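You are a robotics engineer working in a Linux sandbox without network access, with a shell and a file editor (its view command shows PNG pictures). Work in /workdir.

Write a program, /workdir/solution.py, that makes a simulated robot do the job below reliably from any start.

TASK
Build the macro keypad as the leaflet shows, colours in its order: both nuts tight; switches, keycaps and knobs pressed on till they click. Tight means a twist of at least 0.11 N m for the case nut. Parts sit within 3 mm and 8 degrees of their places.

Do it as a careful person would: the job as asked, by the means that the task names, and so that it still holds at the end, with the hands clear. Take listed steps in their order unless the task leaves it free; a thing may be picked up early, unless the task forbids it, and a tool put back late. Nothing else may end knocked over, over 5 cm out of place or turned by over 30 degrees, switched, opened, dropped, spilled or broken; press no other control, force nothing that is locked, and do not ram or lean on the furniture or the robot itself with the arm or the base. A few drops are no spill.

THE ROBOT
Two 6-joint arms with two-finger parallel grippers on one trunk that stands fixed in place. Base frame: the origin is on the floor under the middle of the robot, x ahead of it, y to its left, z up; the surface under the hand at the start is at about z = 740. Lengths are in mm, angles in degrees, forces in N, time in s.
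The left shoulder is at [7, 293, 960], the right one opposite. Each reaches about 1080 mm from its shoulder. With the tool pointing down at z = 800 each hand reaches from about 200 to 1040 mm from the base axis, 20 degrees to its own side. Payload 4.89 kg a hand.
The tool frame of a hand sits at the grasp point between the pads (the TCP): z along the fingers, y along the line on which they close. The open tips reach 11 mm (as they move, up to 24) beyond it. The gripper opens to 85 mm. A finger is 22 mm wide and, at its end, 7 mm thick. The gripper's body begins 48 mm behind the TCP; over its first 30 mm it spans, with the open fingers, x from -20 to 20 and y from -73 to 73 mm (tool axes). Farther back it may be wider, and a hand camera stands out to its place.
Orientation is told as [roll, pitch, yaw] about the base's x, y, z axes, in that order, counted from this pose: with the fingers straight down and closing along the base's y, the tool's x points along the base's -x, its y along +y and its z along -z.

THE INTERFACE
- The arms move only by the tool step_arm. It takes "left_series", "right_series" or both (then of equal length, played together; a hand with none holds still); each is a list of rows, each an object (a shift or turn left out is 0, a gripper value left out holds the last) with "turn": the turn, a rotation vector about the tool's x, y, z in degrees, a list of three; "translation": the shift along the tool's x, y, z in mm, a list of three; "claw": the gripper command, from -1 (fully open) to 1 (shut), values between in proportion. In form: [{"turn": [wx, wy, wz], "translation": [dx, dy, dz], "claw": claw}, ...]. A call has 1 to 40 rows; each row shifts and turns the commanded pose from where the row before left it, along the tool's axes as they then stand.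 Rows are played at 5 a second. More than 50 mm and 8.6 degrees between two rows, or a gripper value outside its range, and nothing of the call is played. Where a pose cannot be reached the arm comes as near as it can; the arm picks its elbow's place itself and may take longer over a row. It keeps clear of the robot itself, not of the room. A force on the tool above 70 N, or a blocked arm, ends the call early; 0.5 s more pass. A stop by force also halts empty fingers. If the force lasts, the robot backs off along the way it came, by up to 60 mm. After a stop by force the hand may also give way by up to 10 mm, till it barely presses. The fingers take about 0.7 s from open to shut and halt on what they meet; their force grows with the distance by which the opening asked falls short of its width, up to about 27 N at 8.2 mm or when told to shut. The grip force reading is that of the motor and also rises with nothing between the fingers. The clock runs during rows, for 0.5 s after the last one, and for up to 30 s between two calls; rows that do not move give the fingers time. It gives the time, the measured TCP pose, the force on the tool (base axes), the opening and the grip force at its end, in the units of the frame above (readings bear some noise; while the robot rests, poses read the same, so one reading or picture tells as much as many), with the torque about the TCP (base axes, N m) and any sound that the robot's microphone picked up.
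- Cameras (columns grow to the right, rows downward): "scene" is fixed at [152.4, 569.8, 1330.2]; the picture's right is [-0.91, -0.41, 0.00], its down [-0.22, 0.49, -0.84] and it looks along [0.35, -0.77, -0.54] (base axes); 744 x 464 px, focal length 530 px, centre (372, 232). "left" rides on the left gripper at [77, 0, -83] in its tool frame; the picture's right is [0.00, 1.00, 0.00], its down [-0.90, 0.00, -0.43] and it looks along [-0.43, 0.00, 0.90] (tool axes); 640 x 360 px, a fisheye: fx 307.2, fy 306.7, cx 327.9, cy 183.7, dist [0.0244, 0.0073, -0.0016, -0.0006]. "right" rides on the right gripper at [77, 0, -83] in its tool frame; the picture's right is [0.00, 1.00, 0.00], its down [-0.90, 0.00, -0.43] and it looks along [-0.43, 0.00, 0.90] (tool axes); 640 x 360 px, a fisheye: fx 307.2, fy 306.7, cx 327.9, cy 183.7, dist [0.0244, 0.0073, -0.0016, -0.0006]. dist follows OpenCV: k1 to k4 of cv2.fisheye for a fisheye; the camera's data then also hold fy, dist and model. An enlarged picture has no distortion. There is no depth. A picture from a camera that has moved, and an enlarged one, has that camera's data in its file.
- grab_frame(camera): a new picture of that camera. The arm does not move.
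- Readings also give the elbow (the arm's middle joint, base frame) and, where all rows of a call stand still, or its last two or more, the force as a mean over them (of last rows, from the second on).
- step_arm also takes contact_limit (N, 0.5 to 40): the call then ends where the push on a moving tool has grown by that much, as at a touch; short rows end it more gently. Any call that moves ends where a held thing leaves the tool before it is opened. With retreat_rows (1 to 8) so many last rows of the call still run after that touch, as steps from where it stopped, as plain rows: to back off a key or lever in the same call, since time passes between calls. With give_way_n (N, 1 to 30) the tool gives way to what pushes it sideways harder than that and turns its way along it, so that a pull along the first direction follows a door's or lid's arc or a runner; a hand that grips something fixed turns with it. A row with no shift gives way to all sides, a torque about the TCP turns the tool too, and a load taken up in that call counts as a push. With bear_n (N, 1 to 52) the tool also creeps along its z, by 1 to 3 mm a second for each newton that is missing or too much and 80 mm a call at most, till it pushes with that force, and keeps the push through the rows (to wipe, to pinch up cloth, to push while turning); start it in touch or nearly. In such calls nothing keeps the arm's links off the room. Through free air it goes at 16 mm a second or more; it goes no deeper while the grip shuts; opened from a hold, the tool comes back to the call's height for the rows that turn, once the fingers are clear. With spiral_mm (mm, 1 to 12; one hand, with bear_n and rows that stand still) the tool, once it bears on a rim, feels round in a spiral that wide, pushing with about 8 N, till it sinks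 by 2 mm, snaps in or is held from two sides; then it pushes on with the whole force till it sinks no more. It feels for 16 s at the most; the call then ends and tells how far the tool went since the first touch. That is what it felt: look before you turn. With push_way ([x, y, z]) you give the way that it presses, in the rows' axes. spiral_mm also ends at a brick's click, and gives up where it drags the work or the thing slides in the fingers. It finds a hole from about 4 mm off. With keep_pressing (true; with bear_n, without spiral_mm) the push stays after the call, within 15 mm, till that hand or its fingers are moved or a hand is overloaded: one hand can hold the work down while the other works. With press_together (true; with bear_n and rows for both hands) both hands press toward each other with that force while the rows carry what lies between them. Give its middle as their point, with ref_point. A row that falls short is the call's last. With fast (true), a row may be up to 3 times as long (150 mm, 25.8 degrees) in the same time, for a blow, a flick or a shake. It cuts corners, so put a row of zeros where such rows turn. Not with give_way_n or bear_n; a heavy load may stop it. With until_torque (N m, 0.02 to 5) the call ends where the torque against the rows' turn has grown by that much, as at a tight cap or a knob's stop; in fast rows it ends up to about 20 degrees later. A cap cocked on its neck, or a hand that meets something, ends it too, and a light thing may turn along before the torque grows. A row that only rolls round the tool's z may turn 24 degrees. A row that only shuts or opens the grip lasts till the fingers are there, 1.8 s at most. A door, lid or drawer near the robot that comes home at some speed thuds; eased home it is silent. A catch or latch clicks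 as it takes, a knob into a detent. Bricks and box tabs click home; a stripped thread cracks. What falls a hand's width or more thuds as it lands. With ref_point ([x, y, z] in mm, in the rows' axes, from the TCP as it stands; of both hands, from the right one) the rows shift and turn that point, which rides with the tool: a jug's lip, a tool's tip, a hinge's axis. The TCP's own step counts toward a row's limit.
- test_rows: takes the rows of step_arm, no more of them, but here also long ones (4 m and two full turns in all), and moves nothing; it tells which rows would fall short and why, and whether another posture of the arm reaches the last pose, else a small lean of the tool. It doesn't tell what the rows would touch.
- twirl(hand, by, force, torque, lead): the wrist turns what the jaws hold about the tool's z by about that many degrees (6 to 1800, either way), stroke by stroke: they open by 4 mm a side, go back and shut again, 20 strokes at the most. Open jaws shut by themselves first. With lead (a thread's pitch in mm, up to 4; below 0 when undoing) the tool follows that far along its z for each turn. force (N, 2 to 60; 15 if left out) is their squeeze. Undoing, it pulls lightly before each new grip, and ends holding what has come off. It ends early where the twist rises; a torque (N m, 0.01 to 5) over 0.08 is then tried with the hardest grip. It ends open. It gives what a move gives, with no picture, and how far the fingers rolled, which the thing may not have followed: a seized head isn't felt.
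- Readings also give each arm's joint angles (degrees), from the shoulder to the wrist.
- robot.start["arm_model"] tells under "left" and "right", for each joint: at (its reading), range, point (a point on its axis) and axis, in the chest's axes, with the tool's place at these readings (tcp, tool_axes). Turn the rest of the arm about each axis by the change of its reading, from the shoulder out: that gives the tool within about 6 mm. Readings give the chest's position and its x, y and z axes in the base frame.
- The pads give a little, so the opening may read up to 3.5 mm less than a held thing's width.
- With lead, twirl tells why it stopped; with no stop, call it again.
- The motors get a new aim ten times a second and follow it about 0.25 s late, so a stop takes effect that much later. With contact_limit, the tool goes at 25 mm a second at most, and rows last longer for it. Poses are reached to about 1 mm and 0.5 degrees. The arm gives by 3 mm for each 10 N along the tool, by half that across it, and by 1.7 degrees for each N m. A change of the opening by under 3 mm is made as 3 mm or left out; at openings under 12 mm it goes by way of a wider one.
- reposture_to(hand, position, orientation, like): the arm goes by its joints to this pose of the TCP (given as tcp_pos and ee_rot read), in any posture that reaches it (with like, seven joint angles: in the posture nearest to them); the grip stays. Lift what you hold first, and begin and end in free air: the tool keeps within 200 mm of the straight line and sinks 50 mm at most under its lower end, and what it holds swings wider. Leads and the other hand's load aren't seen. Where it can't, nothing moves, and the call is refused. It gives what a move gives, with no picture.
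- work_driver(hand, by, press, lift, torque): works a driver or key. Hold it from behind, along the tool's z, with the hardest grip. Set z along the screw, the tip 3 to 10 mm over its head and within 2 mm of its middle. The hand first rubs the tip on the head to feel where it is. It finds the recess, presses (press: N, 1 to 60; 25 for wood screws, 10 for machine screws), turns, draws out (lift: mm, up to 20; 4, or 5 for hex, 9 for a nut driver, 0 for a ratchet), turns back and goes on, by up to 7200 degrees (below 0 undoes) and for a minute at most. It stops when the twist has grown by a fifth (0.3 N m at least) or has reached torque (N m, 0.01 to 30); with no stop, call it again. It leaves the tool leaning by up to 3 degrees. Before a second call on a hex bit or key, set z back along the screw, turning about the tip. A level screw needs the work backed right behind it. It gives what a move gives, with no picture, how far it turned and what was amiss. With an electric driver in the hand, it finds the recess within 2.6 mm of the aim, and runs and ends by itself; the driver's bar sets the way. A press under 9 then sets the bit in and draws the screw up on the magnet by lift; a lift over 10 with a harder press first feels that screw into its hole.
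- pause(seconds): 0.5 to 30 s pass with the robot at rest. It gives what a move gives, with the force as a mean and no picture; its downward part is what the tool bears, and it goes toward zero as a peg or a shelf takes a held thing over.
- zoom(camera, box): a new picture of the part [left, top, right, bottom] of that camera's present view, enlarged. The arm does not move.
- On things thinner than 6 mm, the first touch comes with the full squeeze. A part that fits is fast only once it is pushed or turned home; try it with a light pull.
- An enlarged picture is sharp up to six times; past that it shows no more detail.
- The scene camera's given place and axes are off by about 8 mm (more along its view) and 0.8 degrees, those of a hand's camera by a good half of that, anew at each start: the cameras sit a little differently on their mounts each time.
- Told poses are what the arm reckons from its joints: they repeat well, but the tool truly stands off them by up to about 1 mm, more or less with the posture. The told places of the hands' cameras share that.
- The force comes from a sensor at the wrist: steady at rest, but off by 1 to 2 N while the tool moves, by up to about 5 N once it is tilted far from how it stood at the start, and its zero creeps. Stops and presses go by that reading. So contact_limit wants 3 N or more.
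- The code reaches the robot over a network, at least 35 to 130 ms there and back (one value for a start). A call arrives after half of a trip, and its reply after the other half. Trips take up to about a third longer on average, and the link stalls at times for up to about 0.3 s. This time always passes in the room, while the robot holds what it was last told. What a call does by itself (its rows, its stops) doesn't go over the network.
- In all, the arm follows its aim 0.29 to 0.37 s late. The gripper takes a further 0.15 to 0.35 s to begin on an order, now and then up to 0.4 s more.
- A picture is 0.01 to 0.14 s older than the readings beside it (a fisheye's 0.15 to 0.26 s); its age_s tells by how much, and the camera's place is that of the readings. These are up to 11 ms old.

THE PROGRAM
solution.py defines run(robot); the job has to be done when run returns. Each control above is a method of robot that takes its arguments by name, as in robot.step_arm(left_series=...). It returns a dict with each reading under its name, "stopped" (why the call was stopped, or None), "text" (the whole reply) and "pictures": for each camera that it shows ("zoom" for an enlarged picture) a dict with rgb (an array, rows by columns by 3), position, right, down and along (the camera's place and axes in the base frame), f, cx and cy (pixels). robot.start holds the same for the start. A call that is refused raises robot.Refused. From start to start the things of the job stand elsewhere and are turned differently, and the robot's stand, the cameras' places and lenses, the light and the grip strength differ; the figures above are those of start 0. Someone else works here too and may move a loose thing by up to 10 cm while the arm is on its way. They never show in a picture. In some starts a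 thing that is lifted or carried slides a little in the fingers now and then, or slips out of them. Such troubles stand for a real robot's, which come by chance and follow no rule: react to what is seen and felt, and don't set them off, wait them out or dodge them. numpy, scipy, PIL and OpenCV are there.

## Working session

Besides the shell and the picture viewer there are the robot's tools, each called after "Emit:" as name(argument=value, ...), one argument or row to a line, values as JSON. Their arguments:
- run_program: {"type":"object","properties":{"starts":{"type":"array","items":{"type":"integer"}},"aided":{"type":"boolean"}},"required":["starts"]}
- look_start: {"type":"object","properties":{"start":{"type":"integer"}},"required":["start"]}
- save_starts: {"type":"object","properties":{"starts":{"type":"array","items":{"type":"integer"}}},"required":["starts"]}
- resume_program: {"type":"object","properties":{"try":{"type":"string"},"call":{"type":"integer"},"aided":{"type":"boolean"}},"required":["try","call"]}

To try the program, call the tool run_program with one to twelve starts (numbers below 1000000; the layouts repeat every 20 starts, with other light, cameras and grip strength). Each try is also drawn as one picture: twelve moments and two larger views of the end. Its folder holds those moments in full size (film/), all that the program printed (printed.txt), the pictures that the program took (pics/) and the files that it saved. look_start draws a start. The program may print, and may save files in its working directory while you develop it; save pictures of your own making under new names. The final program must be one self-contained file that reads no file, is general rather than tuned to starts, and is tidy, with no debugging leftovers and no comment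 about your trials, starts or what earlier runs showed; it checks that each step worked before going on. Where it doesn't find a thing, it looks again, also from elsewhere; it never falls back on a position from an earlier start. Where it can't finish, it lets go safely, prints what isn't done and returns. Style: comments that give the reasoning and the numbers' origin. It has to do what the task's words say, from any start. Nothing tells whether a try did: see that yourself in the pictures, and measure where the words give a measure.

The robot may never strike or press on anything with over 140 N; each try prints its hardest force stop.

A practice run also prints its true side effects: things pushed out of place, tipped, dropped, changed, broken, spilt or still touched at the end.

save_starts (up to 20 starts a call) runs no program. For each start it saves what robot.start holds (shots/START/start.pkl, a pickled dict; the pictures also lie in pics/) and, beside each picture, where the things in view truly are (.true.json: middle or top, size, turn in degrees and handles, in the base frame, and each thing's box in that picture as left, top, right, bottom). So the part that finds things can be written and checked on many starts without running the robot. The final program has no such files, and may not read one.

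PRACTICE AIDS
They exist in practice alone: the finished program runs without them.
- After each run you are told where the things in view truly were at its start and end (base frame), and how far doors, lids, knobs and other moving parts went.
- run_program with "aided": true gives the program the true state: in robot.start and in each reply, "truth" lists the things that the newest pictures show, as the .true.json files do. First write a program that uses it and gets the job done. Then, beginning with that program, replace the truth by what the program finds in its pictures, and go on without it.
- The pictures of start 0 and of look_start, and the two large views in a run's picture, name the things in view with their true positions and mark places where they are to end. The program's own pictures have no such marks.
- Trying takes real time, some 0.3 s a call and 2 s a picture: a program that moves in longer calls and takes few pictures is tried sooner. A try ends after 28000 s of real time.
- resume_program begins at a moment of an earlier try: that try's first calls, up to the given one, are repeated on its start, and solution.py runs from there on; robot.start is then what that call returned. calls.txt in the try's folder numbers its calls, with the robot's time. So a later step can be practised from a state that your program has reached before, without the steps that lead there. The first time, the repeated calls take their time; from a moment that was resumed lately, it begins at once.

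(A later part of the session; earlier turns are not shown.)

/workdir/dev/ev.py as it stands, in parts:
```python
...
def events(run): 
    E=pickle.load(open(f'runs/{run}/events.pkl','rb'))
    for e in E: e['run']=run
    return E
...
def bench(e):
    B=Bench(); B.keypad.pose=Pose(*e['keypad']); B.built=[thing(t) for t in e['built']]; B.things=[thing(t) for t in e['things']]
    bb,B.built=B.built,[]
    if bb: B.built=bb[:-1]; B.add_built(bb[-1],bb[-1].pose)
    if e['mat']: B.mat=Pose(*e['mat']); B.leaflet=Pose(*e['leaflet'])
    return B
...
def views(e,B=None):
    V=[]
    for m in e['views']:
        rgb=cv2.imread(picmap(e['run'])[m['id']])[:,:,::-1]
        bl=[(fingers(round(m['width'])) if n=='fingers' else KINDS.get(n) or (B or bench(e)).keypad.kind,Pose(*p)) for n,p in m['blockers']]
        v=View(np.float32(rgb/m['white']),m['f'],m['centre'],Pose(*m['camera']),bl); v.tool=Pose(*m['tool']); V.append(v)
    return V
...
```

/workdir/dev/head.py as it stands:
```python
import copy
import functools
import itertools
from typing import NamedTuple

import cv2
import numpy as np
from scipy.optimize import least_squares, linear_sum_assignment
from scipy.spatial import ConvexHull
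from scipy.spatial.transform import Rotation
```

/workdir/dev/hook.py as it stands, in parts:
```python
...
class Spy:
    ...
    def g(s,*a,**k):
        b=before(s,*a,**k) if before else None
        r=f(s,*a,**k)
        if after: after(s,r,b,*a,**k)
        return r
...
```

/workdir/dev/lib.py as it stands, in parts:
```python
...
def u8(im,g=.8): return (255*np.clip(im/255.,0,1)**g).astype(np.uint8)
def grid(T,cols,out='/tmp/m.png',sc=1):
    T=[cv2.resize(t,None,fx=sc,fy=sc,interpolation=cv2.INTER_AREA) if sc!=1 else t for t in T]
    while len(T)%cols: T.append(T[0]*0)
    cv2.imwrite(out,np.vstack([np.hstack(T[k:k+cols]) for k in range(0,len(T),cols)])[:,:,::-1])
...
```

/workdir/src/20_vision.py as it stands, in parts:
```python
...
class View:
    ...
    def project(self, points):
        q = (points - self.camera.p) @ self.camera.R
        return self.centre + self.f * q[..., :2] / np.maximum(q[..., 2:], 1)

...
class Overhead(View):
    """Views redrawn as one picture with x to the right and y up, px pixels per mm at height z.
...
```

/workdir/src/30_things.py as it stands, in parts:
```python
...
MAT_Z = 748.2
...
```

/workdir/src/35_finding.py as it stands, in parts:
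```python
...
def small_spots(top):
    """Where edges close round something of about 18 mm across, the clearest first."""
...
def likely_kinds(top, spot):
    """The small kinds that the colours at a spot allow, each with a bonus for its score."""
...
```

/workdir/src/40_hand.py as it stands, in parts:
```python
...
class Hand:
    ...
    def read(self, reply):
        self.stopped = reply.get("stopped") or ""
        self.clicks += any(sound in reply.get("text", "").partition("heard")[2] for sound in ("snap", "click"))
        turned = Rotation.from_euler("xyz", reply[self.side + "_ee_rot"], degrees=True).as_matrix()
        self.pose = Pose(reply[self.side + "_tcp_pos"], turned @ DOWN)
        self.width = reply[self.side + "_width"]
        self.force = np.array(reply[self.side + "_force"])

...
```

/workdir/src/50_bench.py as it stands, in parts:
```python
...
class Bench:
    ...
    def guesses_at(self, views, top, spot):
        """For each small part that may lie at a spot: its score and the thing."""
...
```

View /tmp/m.png

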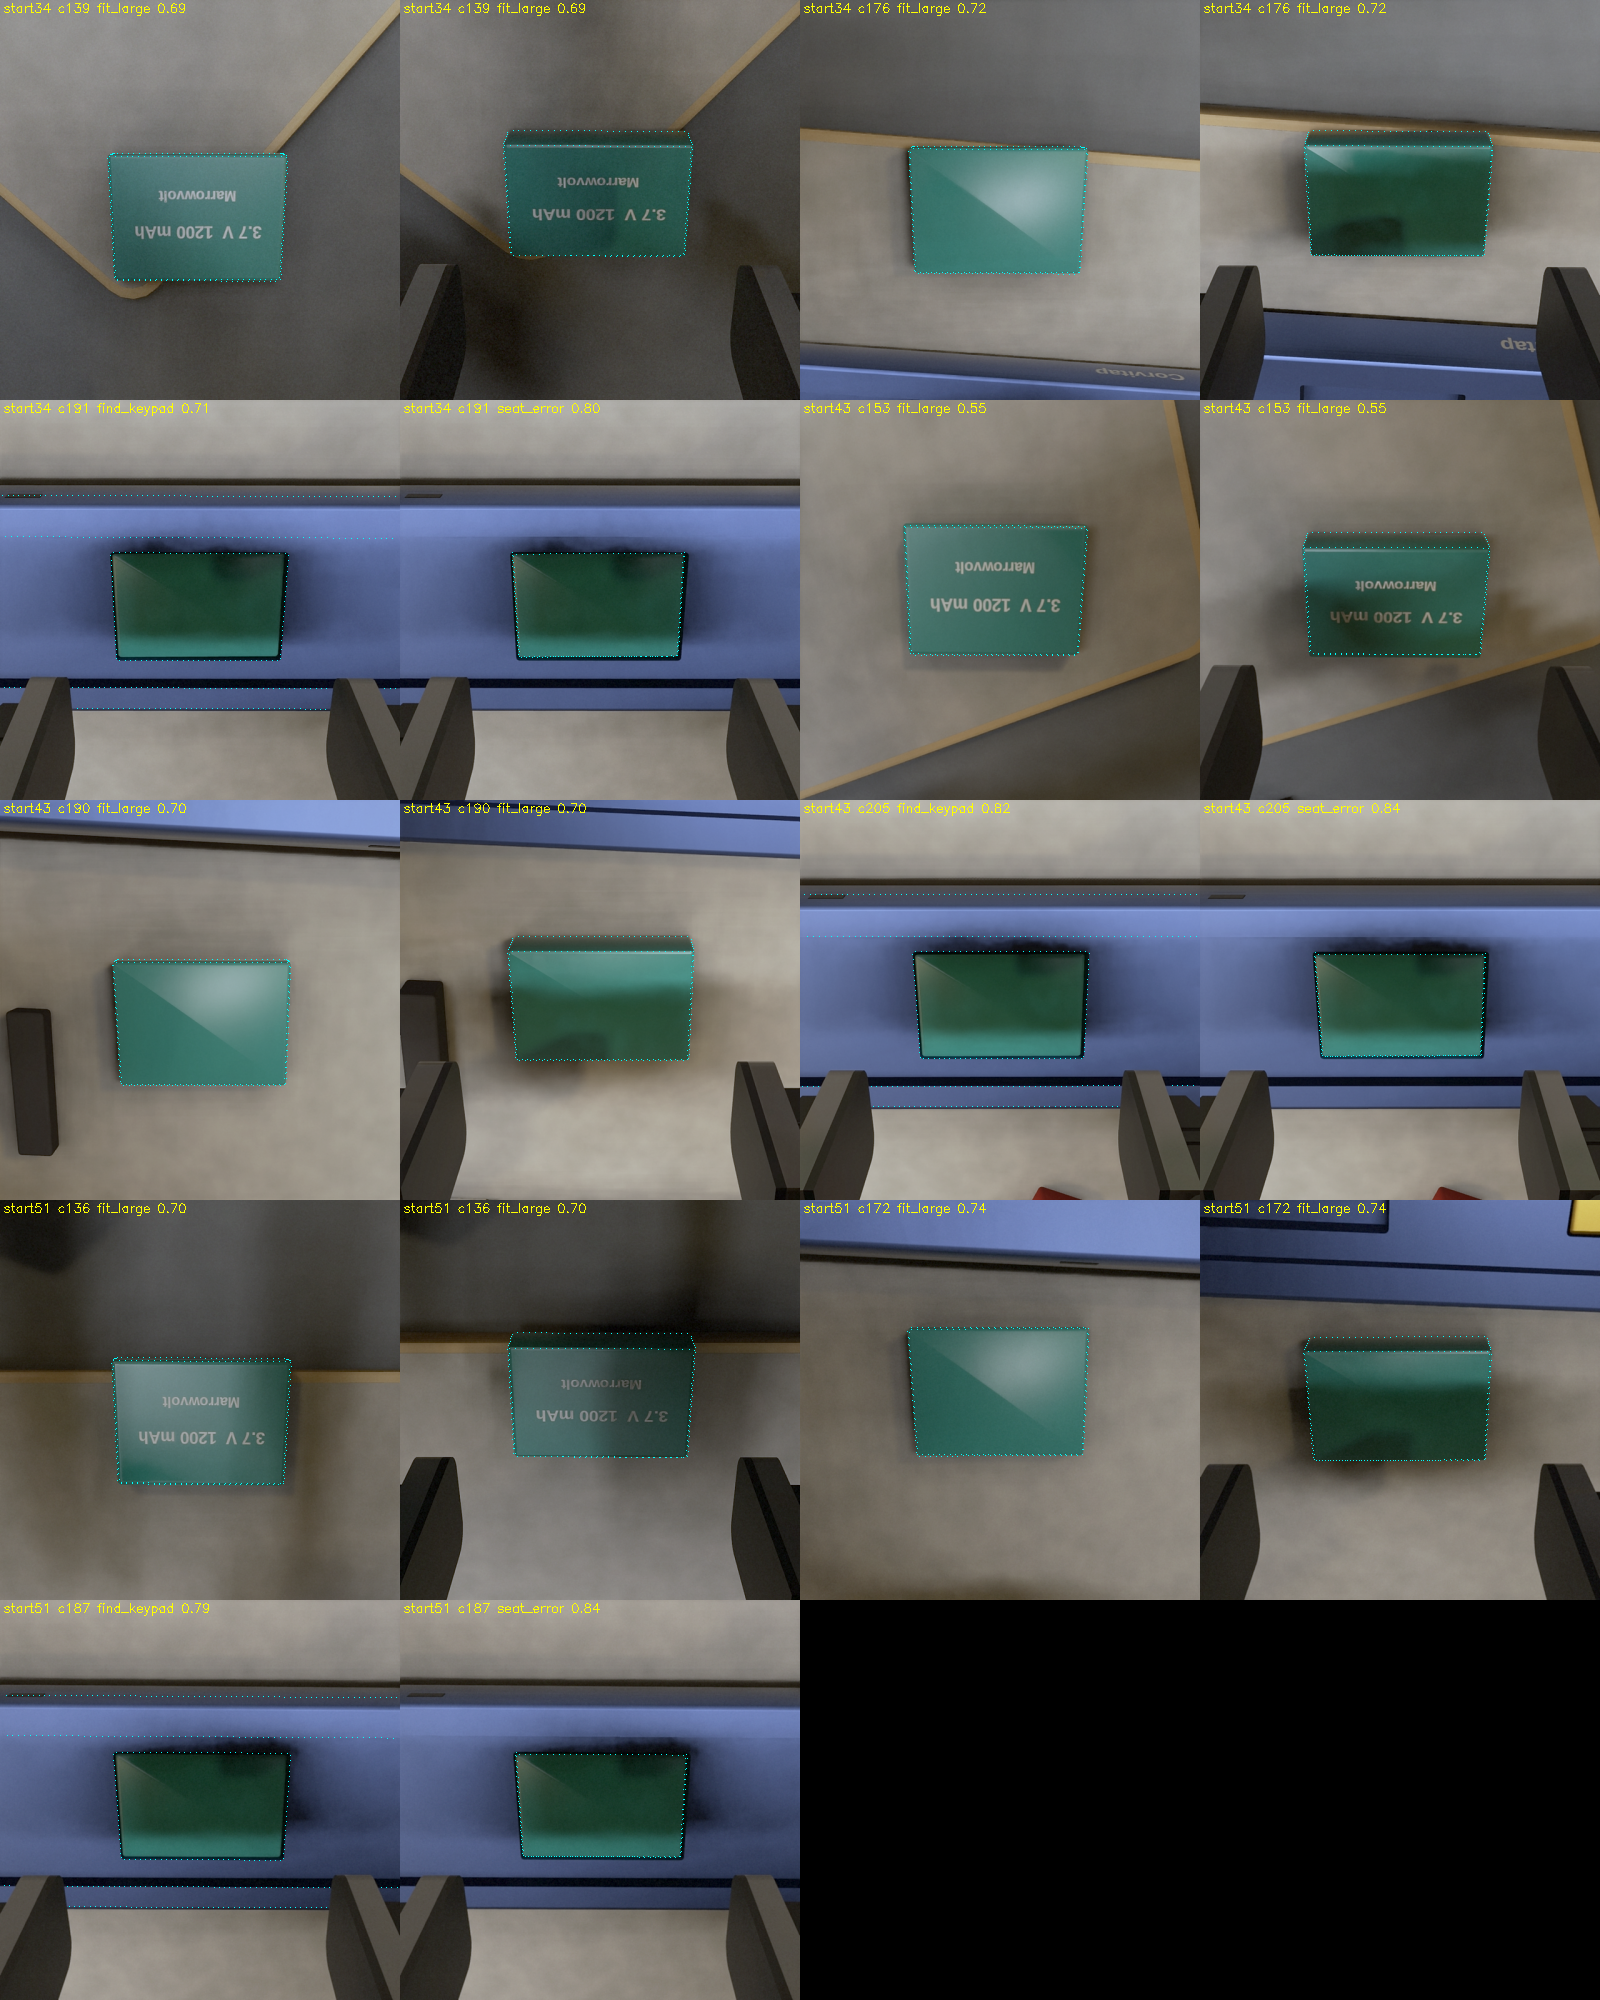

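```bash
cd /workdir; export OMP_NUM_THREADS=1 OPENBLAS_NUM_THREADS=1; python dev/ev.py 400 031_34:1010,854 031_35:1005-1006,1066-1067 031_37:155 031_51:797; sed -n '/c1006/,/c1010 TROUBLE/p' runs/031_start34/log.txt | cut -c1-150; sed -n '/c976 DROP/,/c1068 TROUBLE/p' runs/031_start35/log.txt | cut -c1-170; sed -n '/c127 TROUBLE/,/c155 TROUBLE/p' runs/031_start37/log.txt | cut -c1-170;  sed -n '/c768 DROP/,/c797 TROUBLE/p' runs/031_start51/log.txt | cut -c1-170
```

```text
  2536 c1006    keypad q0.66 d [-1.1  -0.06] [609.2 -95.9 748.2] y-0.2 t0.0
  2536 c1006    stray switch ['switch', 'switch'] 2.5 [ 0. 24. 33.] 1
  2536 c1006 TAKE switch
  2545 c1010    fit switch [605.4 -73.4 771.6] y0.3 t33.0 s1.64 d [-0.05 -1.55 -2.09] 15.2s
  2545 c1010 TROUBLE there is no room to take the switch
  2344 c976 DROP orange cap [-3.61 64.71 61.63] 1
  2345 c977 TROUBLE test drop
  2367 c1000 survey [558.6   5.3 748.2] y-0.3 t0.0 {'kno': 2, 'blu': 1, 'gre': 1, 'yel': 1, 'whi': 1, 'ora': 1}
  2367 c1000 TAKE orange cap
  2401 c1004    fit cap [629.4  53.2 757.2] y137.5 t90.0 s1.61 d [-0.39  0.14  0.05] 2.8s
  2401 c1004   pick orange cap right [618.6  62.8 776.3] y-42.2 t7.0 w 18.0 gap 4 risk 5.6
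  2414 c1007    feel left 5.5 F [ 0.2 -2.3  3.9] off [-0.05 -0.49] stop
  2414 c1007 TROUBLE the fingers touched something on their way to the orange cap
  2437 c1031 survey [558.1   5.2 748.2] y-0.1 t0.0 {'kno': 2, 'blu': 1, 'gre': 1, 'yel': 1, 'whi': 1}
  2473 c1034    keypad q0.62 d [0.27 0.04] [558.4   5.2 748.2] y-0.4 t0.0
  2473 c1034    stray orange cap ['orange cap'] 1.38 [42. 41. 33.] 1
  2473 c1034 TAKE orange cap
  2477 c1038    fit cap [590.9  40.  762.8] y41.0 t67.4 s0.83 d [ -3.77  -6.12 -16.05] 3.6s
  2477 c1038 TROUBLE the orange cap isn't where it was
  2501 c1061 survey [558.5   5.  748.2] y-0.3 t0.0 {'kno': 2, 'blu': 1, 'gre': 1, 'yel': 1, 'whi': 1, 'ora': 1}
  2501 c1061 TAKE orange cap
  2535 c1065    fit cap [629.5  53.  757.2] y137.6 t90.0 s1.59 d [-0.19 -0.17  0.01] 3.5s
  2535 c1065   pick orange cap right [617.1  64.2 776.6] y-42.3 t21.0 w 18.0 gap 4 risk 5.0
  2551 c1068    feel left 5.7 F [-0.6 -2.2  3.3] off [ 0.4  -0.74] stop
  2551 c1068 TROUBLE the fingers touched something on their way to the orange cap
   242 c127 TROUBLE the weight left the fingers
   264 c151    fit board [385.3 -41.4 740.2] y0.0 t0.0 q0.50 d [  2.24   0.58 -13.  ]
   264 c151    fit plate [ 738.  -198.1  748.2] y4.2 t0.0 q0.35 d [ 0.29  1.19 -0.  ]
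   264 c151    fit plate [ 594.8 -122.   770.2] y0.0 t180.0 q0.00 d [0. 0. 8.]
   264 c151    fit plate [ 738.  -198.1  748.2] y4.2 t0.0 q0.35 d [-1.96  0.91  0.  ]
   264 c151    fit battery [678.8 154.9 748.2] y20.3 t0.0 q0.63 d [-0.03  0.04  0.  ]
   264 c151    fit weight [ 739.5 -360.5  764.5] y-177.8 t90.4 q0.26 d [-0.69 -9.63 16.26]
   264 c151    fit weight [555.  -97.4 763.6] y-0.3 t0.0 q0.43 d [-0.16  1.22  1.4 ]
   264 c151 survey [ 556.2 -144.8  748.2] y0.3 t0.0 {'boa': 1, 'pla': 1, 'bat': 1, 'wei': 1, 'kno': 2, 'nut': 2, 'blu': 1, 'swi': 6, 'gre': 1, 'ora': 1, 'yel': 1, 'red': 
   264 c151 TAKE weight
   298 c155    fit weight [556.4 -97.5 758.5] y0.2 t11.8 q0.69 d [ 1.45 -0.08 -5.07]
   298 c155 TROUBLE there is no room to take the weight
  1861 c768 DROP red cap [-1.97 85.63 54.39] -15
  1862 c769 TROUBLE test drop
  1886 c793 survey [706.7   5.1 748.2] y0.1 t0.0 {'red': 1, 'blu': 1, 'kno': 2, 'yel': 1, 'gre': 1, 'ora': 1, 'whi': 1}
  1886 c793 TAKE red cap
  1920 c797    fit cap [692.8  97.8 783.6] y131.5 t108.0 s1.57 d [ 0.86 -0.61  0.02] 8.3s
  1920 c797 TROUBLE there is no room to take the red cap
```

View /tmp/m.png

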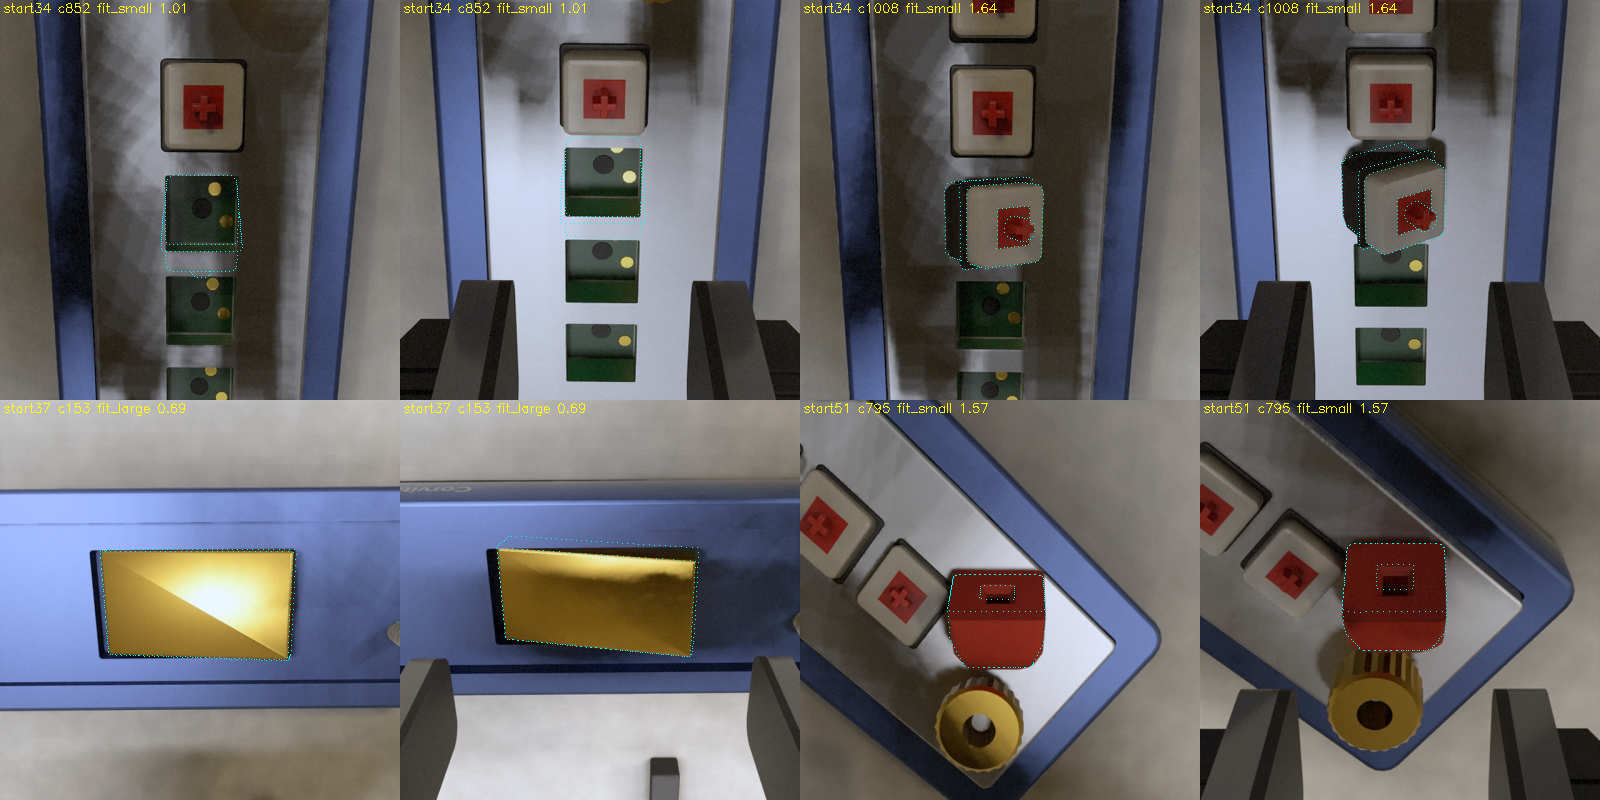

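```bash
cd /workdir; export OMP_NUM_THREADS=1 OPENBLAS_NUM_THREADS=1; python dev/ev.py 400 031_35:1004,1065; python - <<'E'
import cv2,numpy as np
a=cv2.imread('/tmp/m.png')
b=cv2.imread('runs/031_start35/map1061.jpg'); print(b.shape)
b=b[330:580,300:550]; b=cv2.resize(b,(400,400))
c=[cv2.resize(cv2.imread(f),(440,400)) for f in ('runs/031_start39/diff0519.png','runs/031_start43/diff0602.png')]
row=np.hstack([b]+c); row=np.pad(row,((0,0),(0,1600-row.shape[1]),(0,0)))
cv2.imwrite('/tmp/m2.png',np.vstack([a,row]))
m=[cv2.imread(f) for f in ('runs/031_start34/map0353.jpg','runs/031_start34/map0494.jpg') ]
import glob; print(sorted(glob.glob('runs/031_start34/map*'))[:14])
E
grep survey runs/031_start34/log.txt | cut -c1-220 | head -16
```

```text
(1000, 720, 3)
['runs/031_start34/map0036.jpg', 'runs/031_start34/map0071.jpg', 'runs/031_start34/map0107.jpg', 'runs/031_start34/map0174.jpg', 'runs/031_start34/map0232.jpg', 'runs/031_start34/map0270.jpg', 'runs/031_start34/map0353.jpg', 'runs/031_start34/map0404.jpg', 'runs/031_start34/map0433.jpg', 'runs/031_start34/map0495.jpg', 'runs/031_start34/map0524.jpg', 'runs/031_start34/map0554.jpg', 'runs/031_start34/map0602.jpg', 'runs/031_start34/map0648.jpg']
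    33 c36 survey [609.2 -96.2 748.2] y0.2 t0.0 {'boa': 1, 'pla': 1, 'bat': 1, 'wei': 1, 'kno': 2, 'nut': 2, 'blu': 1, 'gre': 1, 'red': 1, 'whi': 1, 'swi': 5, 'yel': 1, 'ora': 1}
   108 c71 survey [609.8 -96.1 748.2] y0.1 t0.0 {'boa': 1, 'pla': 1, 'bat': 1, 'wei': 1, 'nut': 2, 'kno': 2, 'red': 1, 'whi': 1, 'blu': 1, 'ora': 1, 'swi': 5, 'gre': 1, 'yel': 1}
   180 c107 survey [608.4 -96.6 748.2] y0.2 t0.0 {'boa': 1, 'pla': 1, 'bat': 1, 'wei': 1, 'kno': 2, 'nut': 2, 'gre': 1, 'ora': 1, 'yel': 1, 'blu': 1, 'red': 1, 'swi': 6, 'whi': 1}
   308 c174 survey [608.8 -96.1 748.2] y0.2 t0.0 {'boa': 1, 'pla': 1, 'bat': 1, 'nut': 2, 'kno': 2, 'red': 1, 'whi': 1, 'blu': 1, 'gre': 1, 'ora': 1, 'swi': 5, 'yel': 1}
   417 c232 survey [609.  -96.1 748.2] y-0.0 t0.0 {'boa': 1, 'pla': 1, 'nut': 2, 'kno': 2, 'red': 1, 'blu': 1, 'whi': 1, 'ora': 1, 'gre': 1, 'yel': 1, 'swi': 5}
   500 c270 survey [609.9 -96.4 748.2] y0.1 t0.0 {'boa': 1, 'pla': 1, 'kno': 2, 'nut': 2, 'blu': 1, 'gre': 1, 'red': 1, 'swi': 5, 'whi': 1, 'yel': 1, 'ora': 1}
   646 c353 survey [609.5 -96.4 748.2] y-0.1 t0.0 {'kno': 2, 'nut': 2, 'red': 1, 'whi': 1, 'blu': 1, 'ora': 1, 'gre': 1, 'swi': 5, 'yel': 1}
   908 c404 survey [610.2 -96.  748.2] y-0.1 t0.0 {'kno': 2, 'red': 1, 'blu': 1, 'whi': 1, 'ora': 1, 'gre': 1, 'yel': 1, 'swi': 5, 'nut': 1}
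   981 c433 survey [610.4 -96.2 748.2] y-0.1 t0.0 {'kno': 2, 'gre': 1, 'yel': 1, 'blu': 1, 'ora': 1, 'swi': 6, 'red': 1, 'whi': 1, 'nut': 1}
  1128 c495 survey [610.4 -96.1 748.2] y-0.2 t0.0 {'kno': 2, 'red': 1, 'ora': 1, 'gre': 1, 'blu': 1, 'swi': 6, 'whi': 1, 'nut': 1}
  1190 c524 survey [610.3 -95.9 748.2] y-0.1 t0.0 {'kno': 2, 'gre': 1, 'blu': 1, 'red': 1, 'swi': 5, 'yel': 1, 'whi': 1, 'ora': 1, 'nut': 1}
  1270 c554 survey [610.4 -96.  748.2] y-0.1 t0.0 {'kno': 2, 'red': 1, 'whi': 1, 'blu': 1, 'gre': 1, 'ora': 1, 'swi': 5, 'yel': 1, 'nut': 1}
  1380 c602 survey [610.5 -96.2 748.2] y-0.2 t0.0 {'kno': 2, 'gre': 1, 'yel': 1, 'blu': 1, 'ora': 1, 'swi': 6, 'red': 1, 'whi': 1, 'nut': 1}
  1479 c648 survey [610.5 -96.2 748.2] y-0.1 t0.0 {'kno': 2, 'red': 1, 'ora': 1, 'gre': 1, 'nut': 1, 'whi': 1, 'swi': 6, 'blu': 1}
  1850 c732 survey [610.3 -95.9 748.2] y-0.2 t0.0 {'swi': 5, 'kno': 2, 'red': 1, 'whi': 1, 'blu': 1, 'ora': 1, 'gre': 1, 'yel': 1}
  1986 c779 survey [610.  -95.6 748.2] y-0.2 t0.0 {'kno': 2, 'gre': 1, 'yel': 1, 'blu': 1, 'ora': 1, 'swi': 6, 'red': 1, 'whi': 1}[ WARN:0@0.081] global loadsave.cpp:275 findDecoder imread_('runs/031_start34/map0494.jpg'): can't open/read file: check file path/integrity
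```

View /tmp/m2.png

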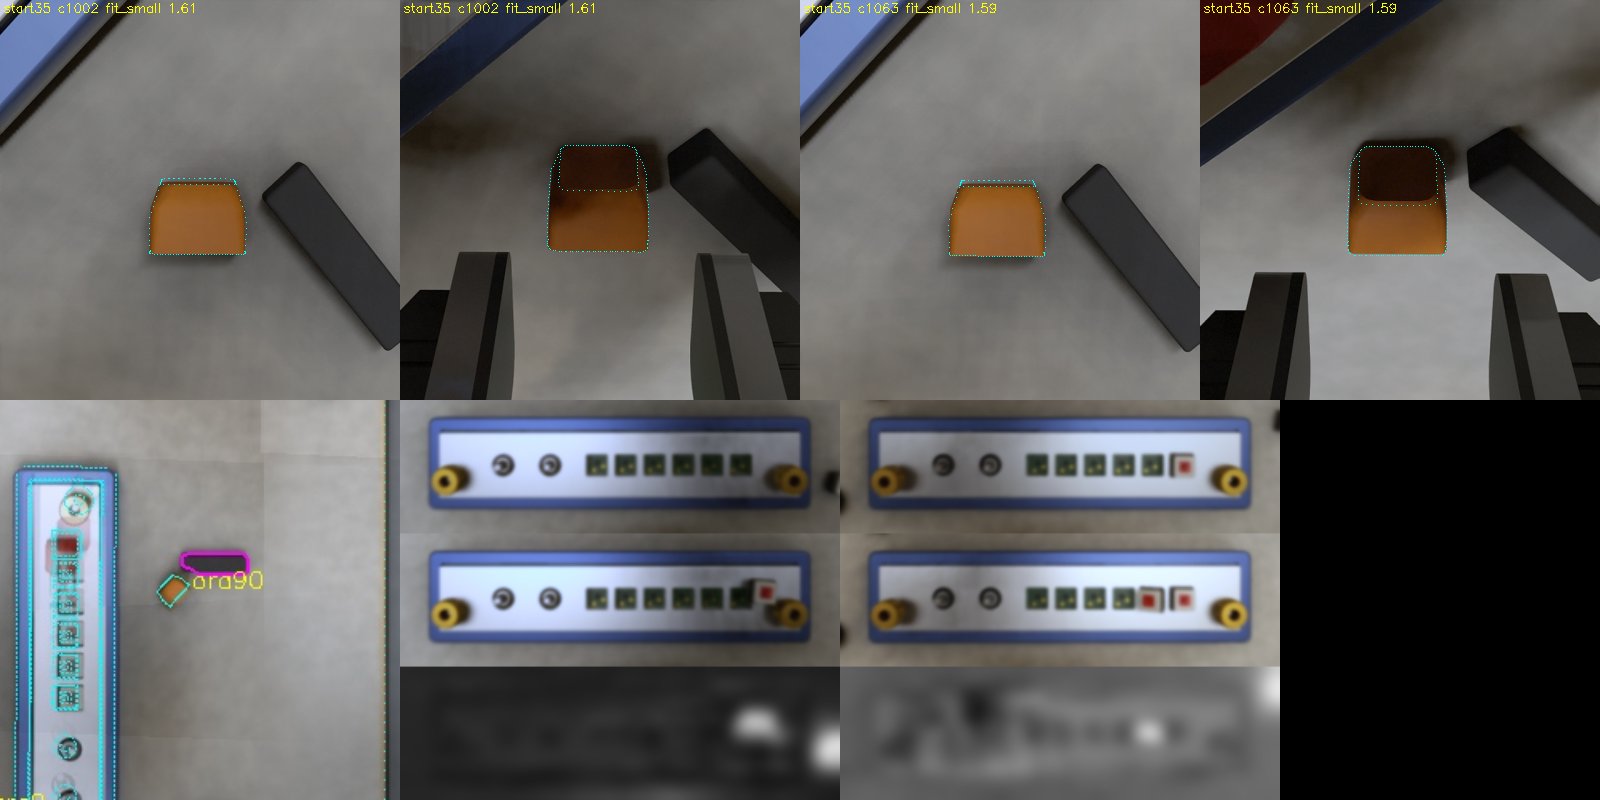

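View /workdir/runs/031_start34/map0353.jpg

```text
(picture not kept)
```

```bash
cd /workdir; export OMP_NUM_THREADS=1 OPENBLAS_NUM_THREADS=1; cat /tmp/t7.py; cat dev/lib.py; cat > /tmp/t8.py <<'E'
import sys; sys.argv=['x']; exec(open('dev/ev.py').read())
E=[e for e in events('031_start34') if e['tag']=='survey']
T=[]
for e in E[:7]:
    V=views(e); B=bench(e)
    B.read(V,e['middle'])
    top=Overhead(V,e['middle'],(360,500),MAT_Z+8,1.0)
    tgt=np.array([509,29,756])
    sp=small_spots(top); d=np.linalg.norm(sp-tgt,axis=1); k=d.argmin()
    print(e['views'][-1]['id'],sp[k].round(),d[k].round(),B.missing,{k_.name:v for k_,v in likely_kinds(B.map,sp[k]).items()},{n:(round(g[0],2),round(g[1].pose.tilt)) for n,g in B.guesses_at(V,B.map,sp[k]).items()})
    u=B.map.project(tgt).astype(int); T.append(cv2.resize(u8(B.map.rgb[u[1]-25:u[1]+25,u[0]-25:u[0]+25],.7),(220,220)))
grid(T,7)
E
python /tmp/t8.py
```

```text
exec(open('/workdir/dev/ev.py').read())
import collections
for a in sys.argv[1:]:
  run,_,ids=a.partition(':'); run=run.replace('_','_start') if 'start' not in run else run
  for e in events(run):
    if e['tag']!='survey' or (ids and str(e['views'][-1]['id']) not in ids.split(',')): continue
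    V=views(e); B=bench(e); t=time.time(); L=[]
    fp=B.find_part
    def f(kind,fv,vs,*a):
        if len(V)==12: fv=vs
        t=time.time(); r=fp(kind,fv,vs,*a); L.append(f'{kind.name[:3]} {r[1]:.2f} {r[0].pose} {time.time()-t:.0f}s'); return r
    B.find_part=f
    B.read(V,e['middle']); n=20-len(B.built)
    print(run[2:],e['views'][-1]['id'],'built',len(B.built),'found',len(B.things),'/',n,'strays',[str(t_) for t_ in B.things if B.over_keypad(t_.middle)],B.keypad.pose,round(time.time()-t),'\n   '+' | '.join(L),flush=True)
"""exec the program's sources into this namespace + offline helpers"""
import glob,json,pickle,time,sys,os
os.chdir('/workdir')
exec(open('dev/head.py').read())
for _f in sorted(glob.glob('src/[1-9]*.py')): exec(compile(open(_f).read(),_f,'exec'))
np.set_printoptions(suppress=True,precision=2,linewidth=170)
Pose.__repr__=lambda s:f'{s.p.round(1)} y{s.yaw:.1f} t{s.tilt:.1f}'
_G,_X=pickle.load(open('data/fcal.pkl','rb')); _GAUGE=np.array([0,-.15,-.7,-.12,0,0])
CASES=[(560,-100),(560,0),(560,-100),(710,-50),(610,50),(610,50),(560,-50),(660,50),(610,0),(660,-150),(660,0),(710,0),(710,-50),(560,0),(610,-100),(560,0),(710,-150),(560,-150),(710,-100),(560,50)]
def sv(s,n):
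    c=json.load(open(f'data/sv{s}/{n:02d}.json')); h=[0,1,0,0,1,1,0,0,1,1,0,1,0,1,0,1][n]; x=_X[2*s+h]+_GAUGE
    U,_,Vt=np.linalg.svd(np.array([c['right'],c['down'],c['along']]).T); R=U@Vt
    v=View(cv2.imread(f'data/sv{s}/{n:02d}.png')[:,:,::-1].copy(),c['f'],(c['cx']-.5,c['cy']-.5),Pose(np.array(c['position'])+R@x[:3],R@turn(x[3:])))
    if 'MOUNT' in globals():
        tool=Pose(c['position'],R)*MOUNT.inverse(); v.blockers=[(fingers(85),tool)]
    return v
def truth(s):
    T={}
    for f in glob.glob(f'shots/{s}/pics/*.true.json'):
        for t in json.load(open(f))['things']: T[(t['name'],tuple(t['centre']))]=t
    return list(T.values())
def draw(im,v,shape,pose,col=(0,255,255),r=0):
    for u in v.project(shape.edges(pose,v)[0]): cv2.circle(im,tuple(np.round(np.clip(u,-9999,9999)).astype(int)),r,col,-1)
    return im
def u8(im,g=.8): return (255*np.clip(im/255.,0,1)**g).astype(np.uint8)
def grid(T,cols,out='/tmp/m.png',sc=1):
    T=[cv2.resize(t,None,fx=sc,fy=sc,interpolation=cv2.INTER_AREA) if sc!=1 else t for t in T]
    while len(T)%cols: T.append(T[0]*0)
    cv2.imwrite(out,np.vstack([np.hstack(T[k:k+cols]) for k in range(0,len(T),cols)])[:,:,::-1])
def label(im,t,at=(3,12),col=(255,255,0),s=.42): return cv2.putText(im,str(t),tuple(int(a) for a in at),0,s,col)
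def svs(s):
    V=[sv(s,n) for n in range(2,10)]
    for h in (0,1):
        Vs=[V[i] for i in ((0,1,4,5),(2,3,6,7))[h]]
        px=np.vstack([v.rgb[::8,::8].reshape(-1,3) for v in Vs]).astype(float)+2
        g=np.median(px/px.mean(1,keepdims=True),0)
        for v in Vs: v.rgb=np.float32(v.rgb/g)
    return V
36 [533. 115. 756.] 89.0 ['switch'] {'switch': 0.2} {'switch': (np.float64(1.5), 0)}
71 [533. 115. 756.] 89.0 ['switch'] {'switch': 0.2} {'switch': (np.float64(1.6), 0)}
107 [509.  31. 756.] 2.0 [] {'switch': 0.2} {'switch': (np.float64(1.4), 80)}
174 [534. 114. 756.] 88.0 ['switch'] {'switch': 0.2} {'switch': (np.float64(1.58), 0)}
232 [533. 113. 756.] 87.0 ['switch'] {'switch': 0.2} {'switch': (np.float64(1.08), 0)}
270 [534. 114. 756.] 89.0 ['switch'] {'switch': 0.2} {'switch': (np.float64(1.6), 0)}
353 [534. 114. 756.] 89.0 ['switch'] {'switch': 0.2} {'switch': (np.float64(1.51), 0)}
```

View /tmp/m.png

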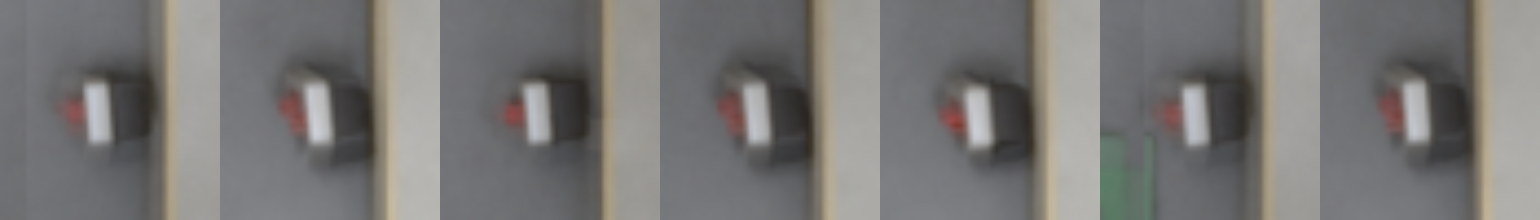

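```bash
cd /workdir; export OMP_NUM_THREADS=1 OPENBLAS_NUM_THREADS=1; cat > /tmp/t8.py <<'E'
import sys; sys.argv=['x']; exec(open('dev/ev.py').read())
def sc(top):
    y, x = np.mgrid[-16:17, -16:17] / top.px
    r = np.hypot(x, y) + 1e-9
    ring = np.exp(-((r - 9) / 3.5) ** 2)
    ring /= ring.sum() * r ** 2
    return (cv2.filter2D(top.grain[..., 0], -1, ring * (x * x - y * y)) + cv2.filter2D(top.grain[..., 1], -1, ring * 2 * x * y))
E=[e for e in events('031_start34') if e['tag']=='survey']
T=[]
for e in E[:3]+E[6:7]+E[9:10]:
    V=views(e); B=bench(e); t=time.time()
    B.read(V,e['middle']); t=time.time()-t
    top=Overhead(V,e['middle'],(360,500),MAT_Z+8,1.0); s=sc(top)
    u=top.project(np.array([509,29,756])).astype(int); w=s[u[1]-8:u[1]+9,u[0]-8:u[0]+9]
    pk=(s==cv2.dilate(s,np.ones((25,25))))&top.clear
    print(e['views'][-1]['id'],B.missing,round(w.max(),2),np.unravel_index(w.argmax(),w.shape),[(th,int((pk&(s>th)).sum())) for th in (.33,.28,.24,.2)],round(t))
    if e is E[9]: cv2.imwrite('/tmp/m.png',np.hstack([u8(top.rgb*top.clear[...,None])[:,:,::-1],np.dstack([np.clip(s*400,0,255).astype(np.uint8)]*3)]))
E
python /tmp/t8.py
```

```text
36 ['switch'] 0.32 (np.int64(7), np.int64(10)) [(0.33, 17), (0.28, 23), (0.24, 28), (0.2, 41)] 45
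71 ['switch'] 0.31 (np.int64(7), np.int64(4)) [(0.33, 18), (0.28, 22), (0.24, 23), (0.2, 42)] 44
107 [] 0.39 (np.int64(7), np.int64(9)) [(0.33, 17), (0.28, 23), (0.24, 34), (0.2, 47)] 63
353 ['switch'] 0.29 (np.int64(6), np.int64(3)) [(0.33, 23), (0.28, 30), (0.24, 30), (0.2, 45)] 29
495 ['yellow cap'] 0.41 (np.int64(7), np.int64(6)) [(0.33, 22), (0.28, 28), (0.24, 35), (0.2, 45)] 32
```

View /tmp/m.png

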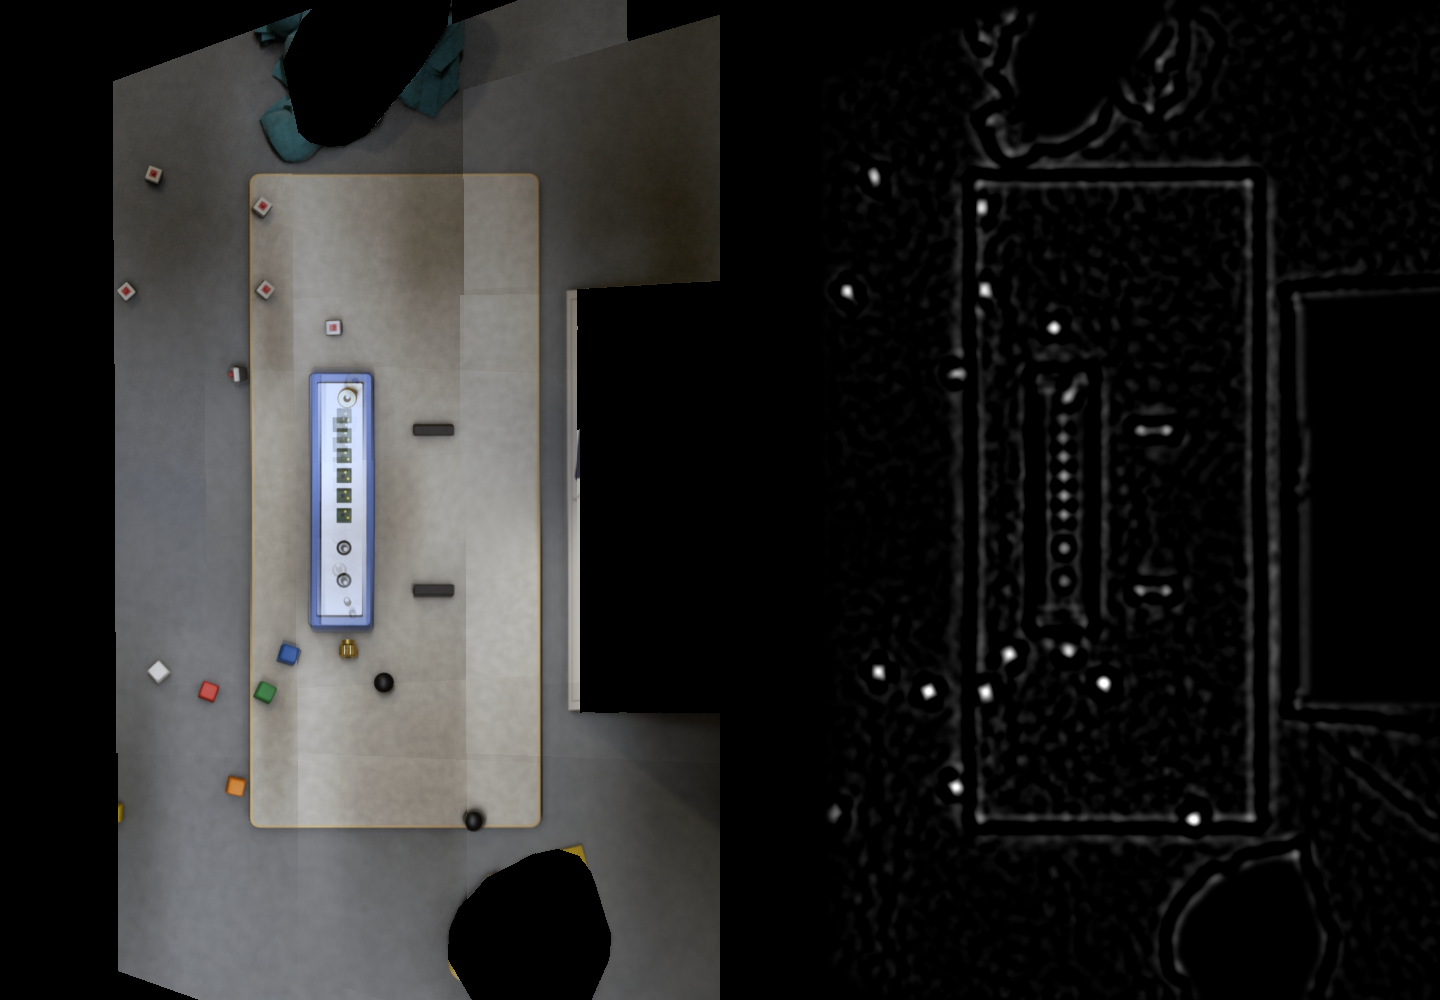

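```bash
cd /workdir; cat runs/0{25,26,30,31}_start*/log.txt | grep -E "fit (nut|switch|cap|knob)" | awk '{for(i=1;i<=NF;i++) if($i ~ /^s[0-9]/) s=substr($i,2); print $4, int(s*10)/10}' | sort | uniq -c | awk '{a[$2]=a[$2]" "$3":"$1} END{for(k in a) print k,a[k]}'; for f in runs/0{25,26,30,31}_start*/log.txt; do grep -A1 -E "fit (nut|switch|cap|knob).* s(0\.|1\.[01])" $f | grep -v "^--" | cut -c1-110 | sed "s/^/$(echo $f | cut -c6-16) /"; done | head -70
```

```text
switch  0.2:1 0.3:1 0.5:2 0.7:1 0.8:1 1:2 1.2:1 1.3:3 1.4:11 1.5:30 1.6:73 1.7:76 1.8:9
cap  0.7:1 0.8:2 0.9:1 1:1 1.2:4 1.3:4 1.4:13 1.5:36 1.6:67 1.7:49
nut  0.7:1 0.9:1 1.1:1 1.2:1 1.3:1 1.4:3 1.5:17 1.6:28 1.7:29
knob  0.9:1 1.2:1 1.3:3 1.4:14 1.5:14 1.6:25 1.7:3
026_start16    731 c310    fit nut [781.6 -34.5 757.1] y-175.7 t90.0 s0.78 d [-8.5   5.97 -8.43] 0.7s
026_start16    731 c310 TROUBLE the nut isn't where it was
026_start16   1594 c664    fit switch [712.  -80.  751.9] y-90.4 t19.4 s0.52 d [ 5.39 -7.38  3.15] 2.2s
026_start16   1594 c664 TROUBLE the switch isn't where it was
030_start26    994 c369    fit cap [ 457.6 -241.7  745. ] y-137.8 t17.6 s0.90 d [ 0.22 -0.13  4.48] 4.0s
030_start26    994 c369 TROUBLE the green cap isn't where it was
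030_start30    731 c255    fit switch [599.1 205.5 748.2] y53.2 t0.0 s0.71 d [1.24 0.37 0.  ] 3.1s
030_start30    731 c255 TROUBLE the switch isn't where it was
031_start34    883 c381    fit switch [654.6 -14.2 763.3] y-102.9 t140.0 s0.20 d [  1.72   7.55 -24.82] 2.9s
031_start34    883 c381 TROUBLE the switch isn't where it was
031_start34    949 c410    fit switch [623.4 -15.7 766.2] y-0.8 t0.0 s0.38 d [ 2.98 -1.71 -6.  ] 11.9s
031_start34    949 c410 TROUBLE the switch isn't where it was
031_start34   1167 c501    fit cap [ 617.4 -225.6  757.2] y-89.4 t90.0 s1.07 d [  4.52   1.58 -24.  ] 4.2s
031_start34   1167 c501 TROUBLE the yellow cap isn't where it was
031_start34   1237 c531    fit switch [ 618.1 -224.6  787.7] y148.9 t115.8 s0.55 d [5.89 4.47 2.6 ] 10.8s
031_start34   1237 c531 TROUBLE the switch isn't where it was
031_start34   1937 c751    fit switch [609.3 -14.1 781.3] y-91.8 t140.0 s1.09 d [-5.21  5.03 -6.82] 9.6s
031_start34   1937 c751   pick switch right [609.8 -25.8 798.3] y91.0 t1.0 w 15.6 gap 4 risk 18.8
031_start34   2193 c854    fit switch [609.1 -30.7 773.2] y-89.6 t108.0 s1.01 d [  0.62  -4.55 -10.78] 20.6s
031_start34   2193 c854 TROUBLE there is no room to take the switch
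031_start35   2477 c1038    fit cap [590.9  40.  762.8] y41.0 t67.4 s0.83 d [ -3.77  -6.12 -16.05] 3.6s
031_start35   2477 c1038 TROUBLE the orange cap isn't where it was
031_start35   2756 c1161    fit cap [591.9  29.  761.3] y53.2 t67.5 s0.88 d [ -3.23  -4.91 -17.63] 1.6s
031_start35   2756 c1161 TROUBLE the orange cap isn't where it was
031_start39    952 c423    fit nut [618.9 -89.2 757.1] y116.8 t90.0 s0.93 d [-0.21 -0.64  0.  ] 1.3s
031_start39    952 c423 TROUBLE the nut isn't where it was
031_start39   3384 c1499    fit knob [496.5 -35.2 748.2] y-1.0 t0.0 s0.94 d [ 7.36  4.48 -0.  ] 0.9s
031_start39   3384 c1499 TROUBLE the knob isn't where it was
031_start43   1910 c785    fit switch [700.8 -42.3 782.4] y4.1 t100.0 s0.88 d [ 7.44  2.85 -0.34] 22.7s
031_start43   1910 c785 TROUBLE the switch isn't where it wassed: -e expression #1, char 17: unknown option to 's'
sed: -e expression #1, char 17: unknown option to 's'
sed: -e expression #1, char 17: unknown option to 's'
sed: -e expression #1, char 17: unknown option to 's'
sed: -e expression #1, char 17: unknown option to 's'
sed: -e expression #1, char 17: unknown option to 's'
sed: -e expression #1, char 17: unknown option to 's'
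sed: -e expression #1, char 17: unknown option to 's'
```

```bash
cd /workdir; export OMP_NUM_THREADS=1 OPENBLAS_NUM_THREADS=1; python dev/ev.py 400 030_26:369 030_30:255 031_39:423,1499 031_34:751 031_43:785
```

```text
(no output)
```

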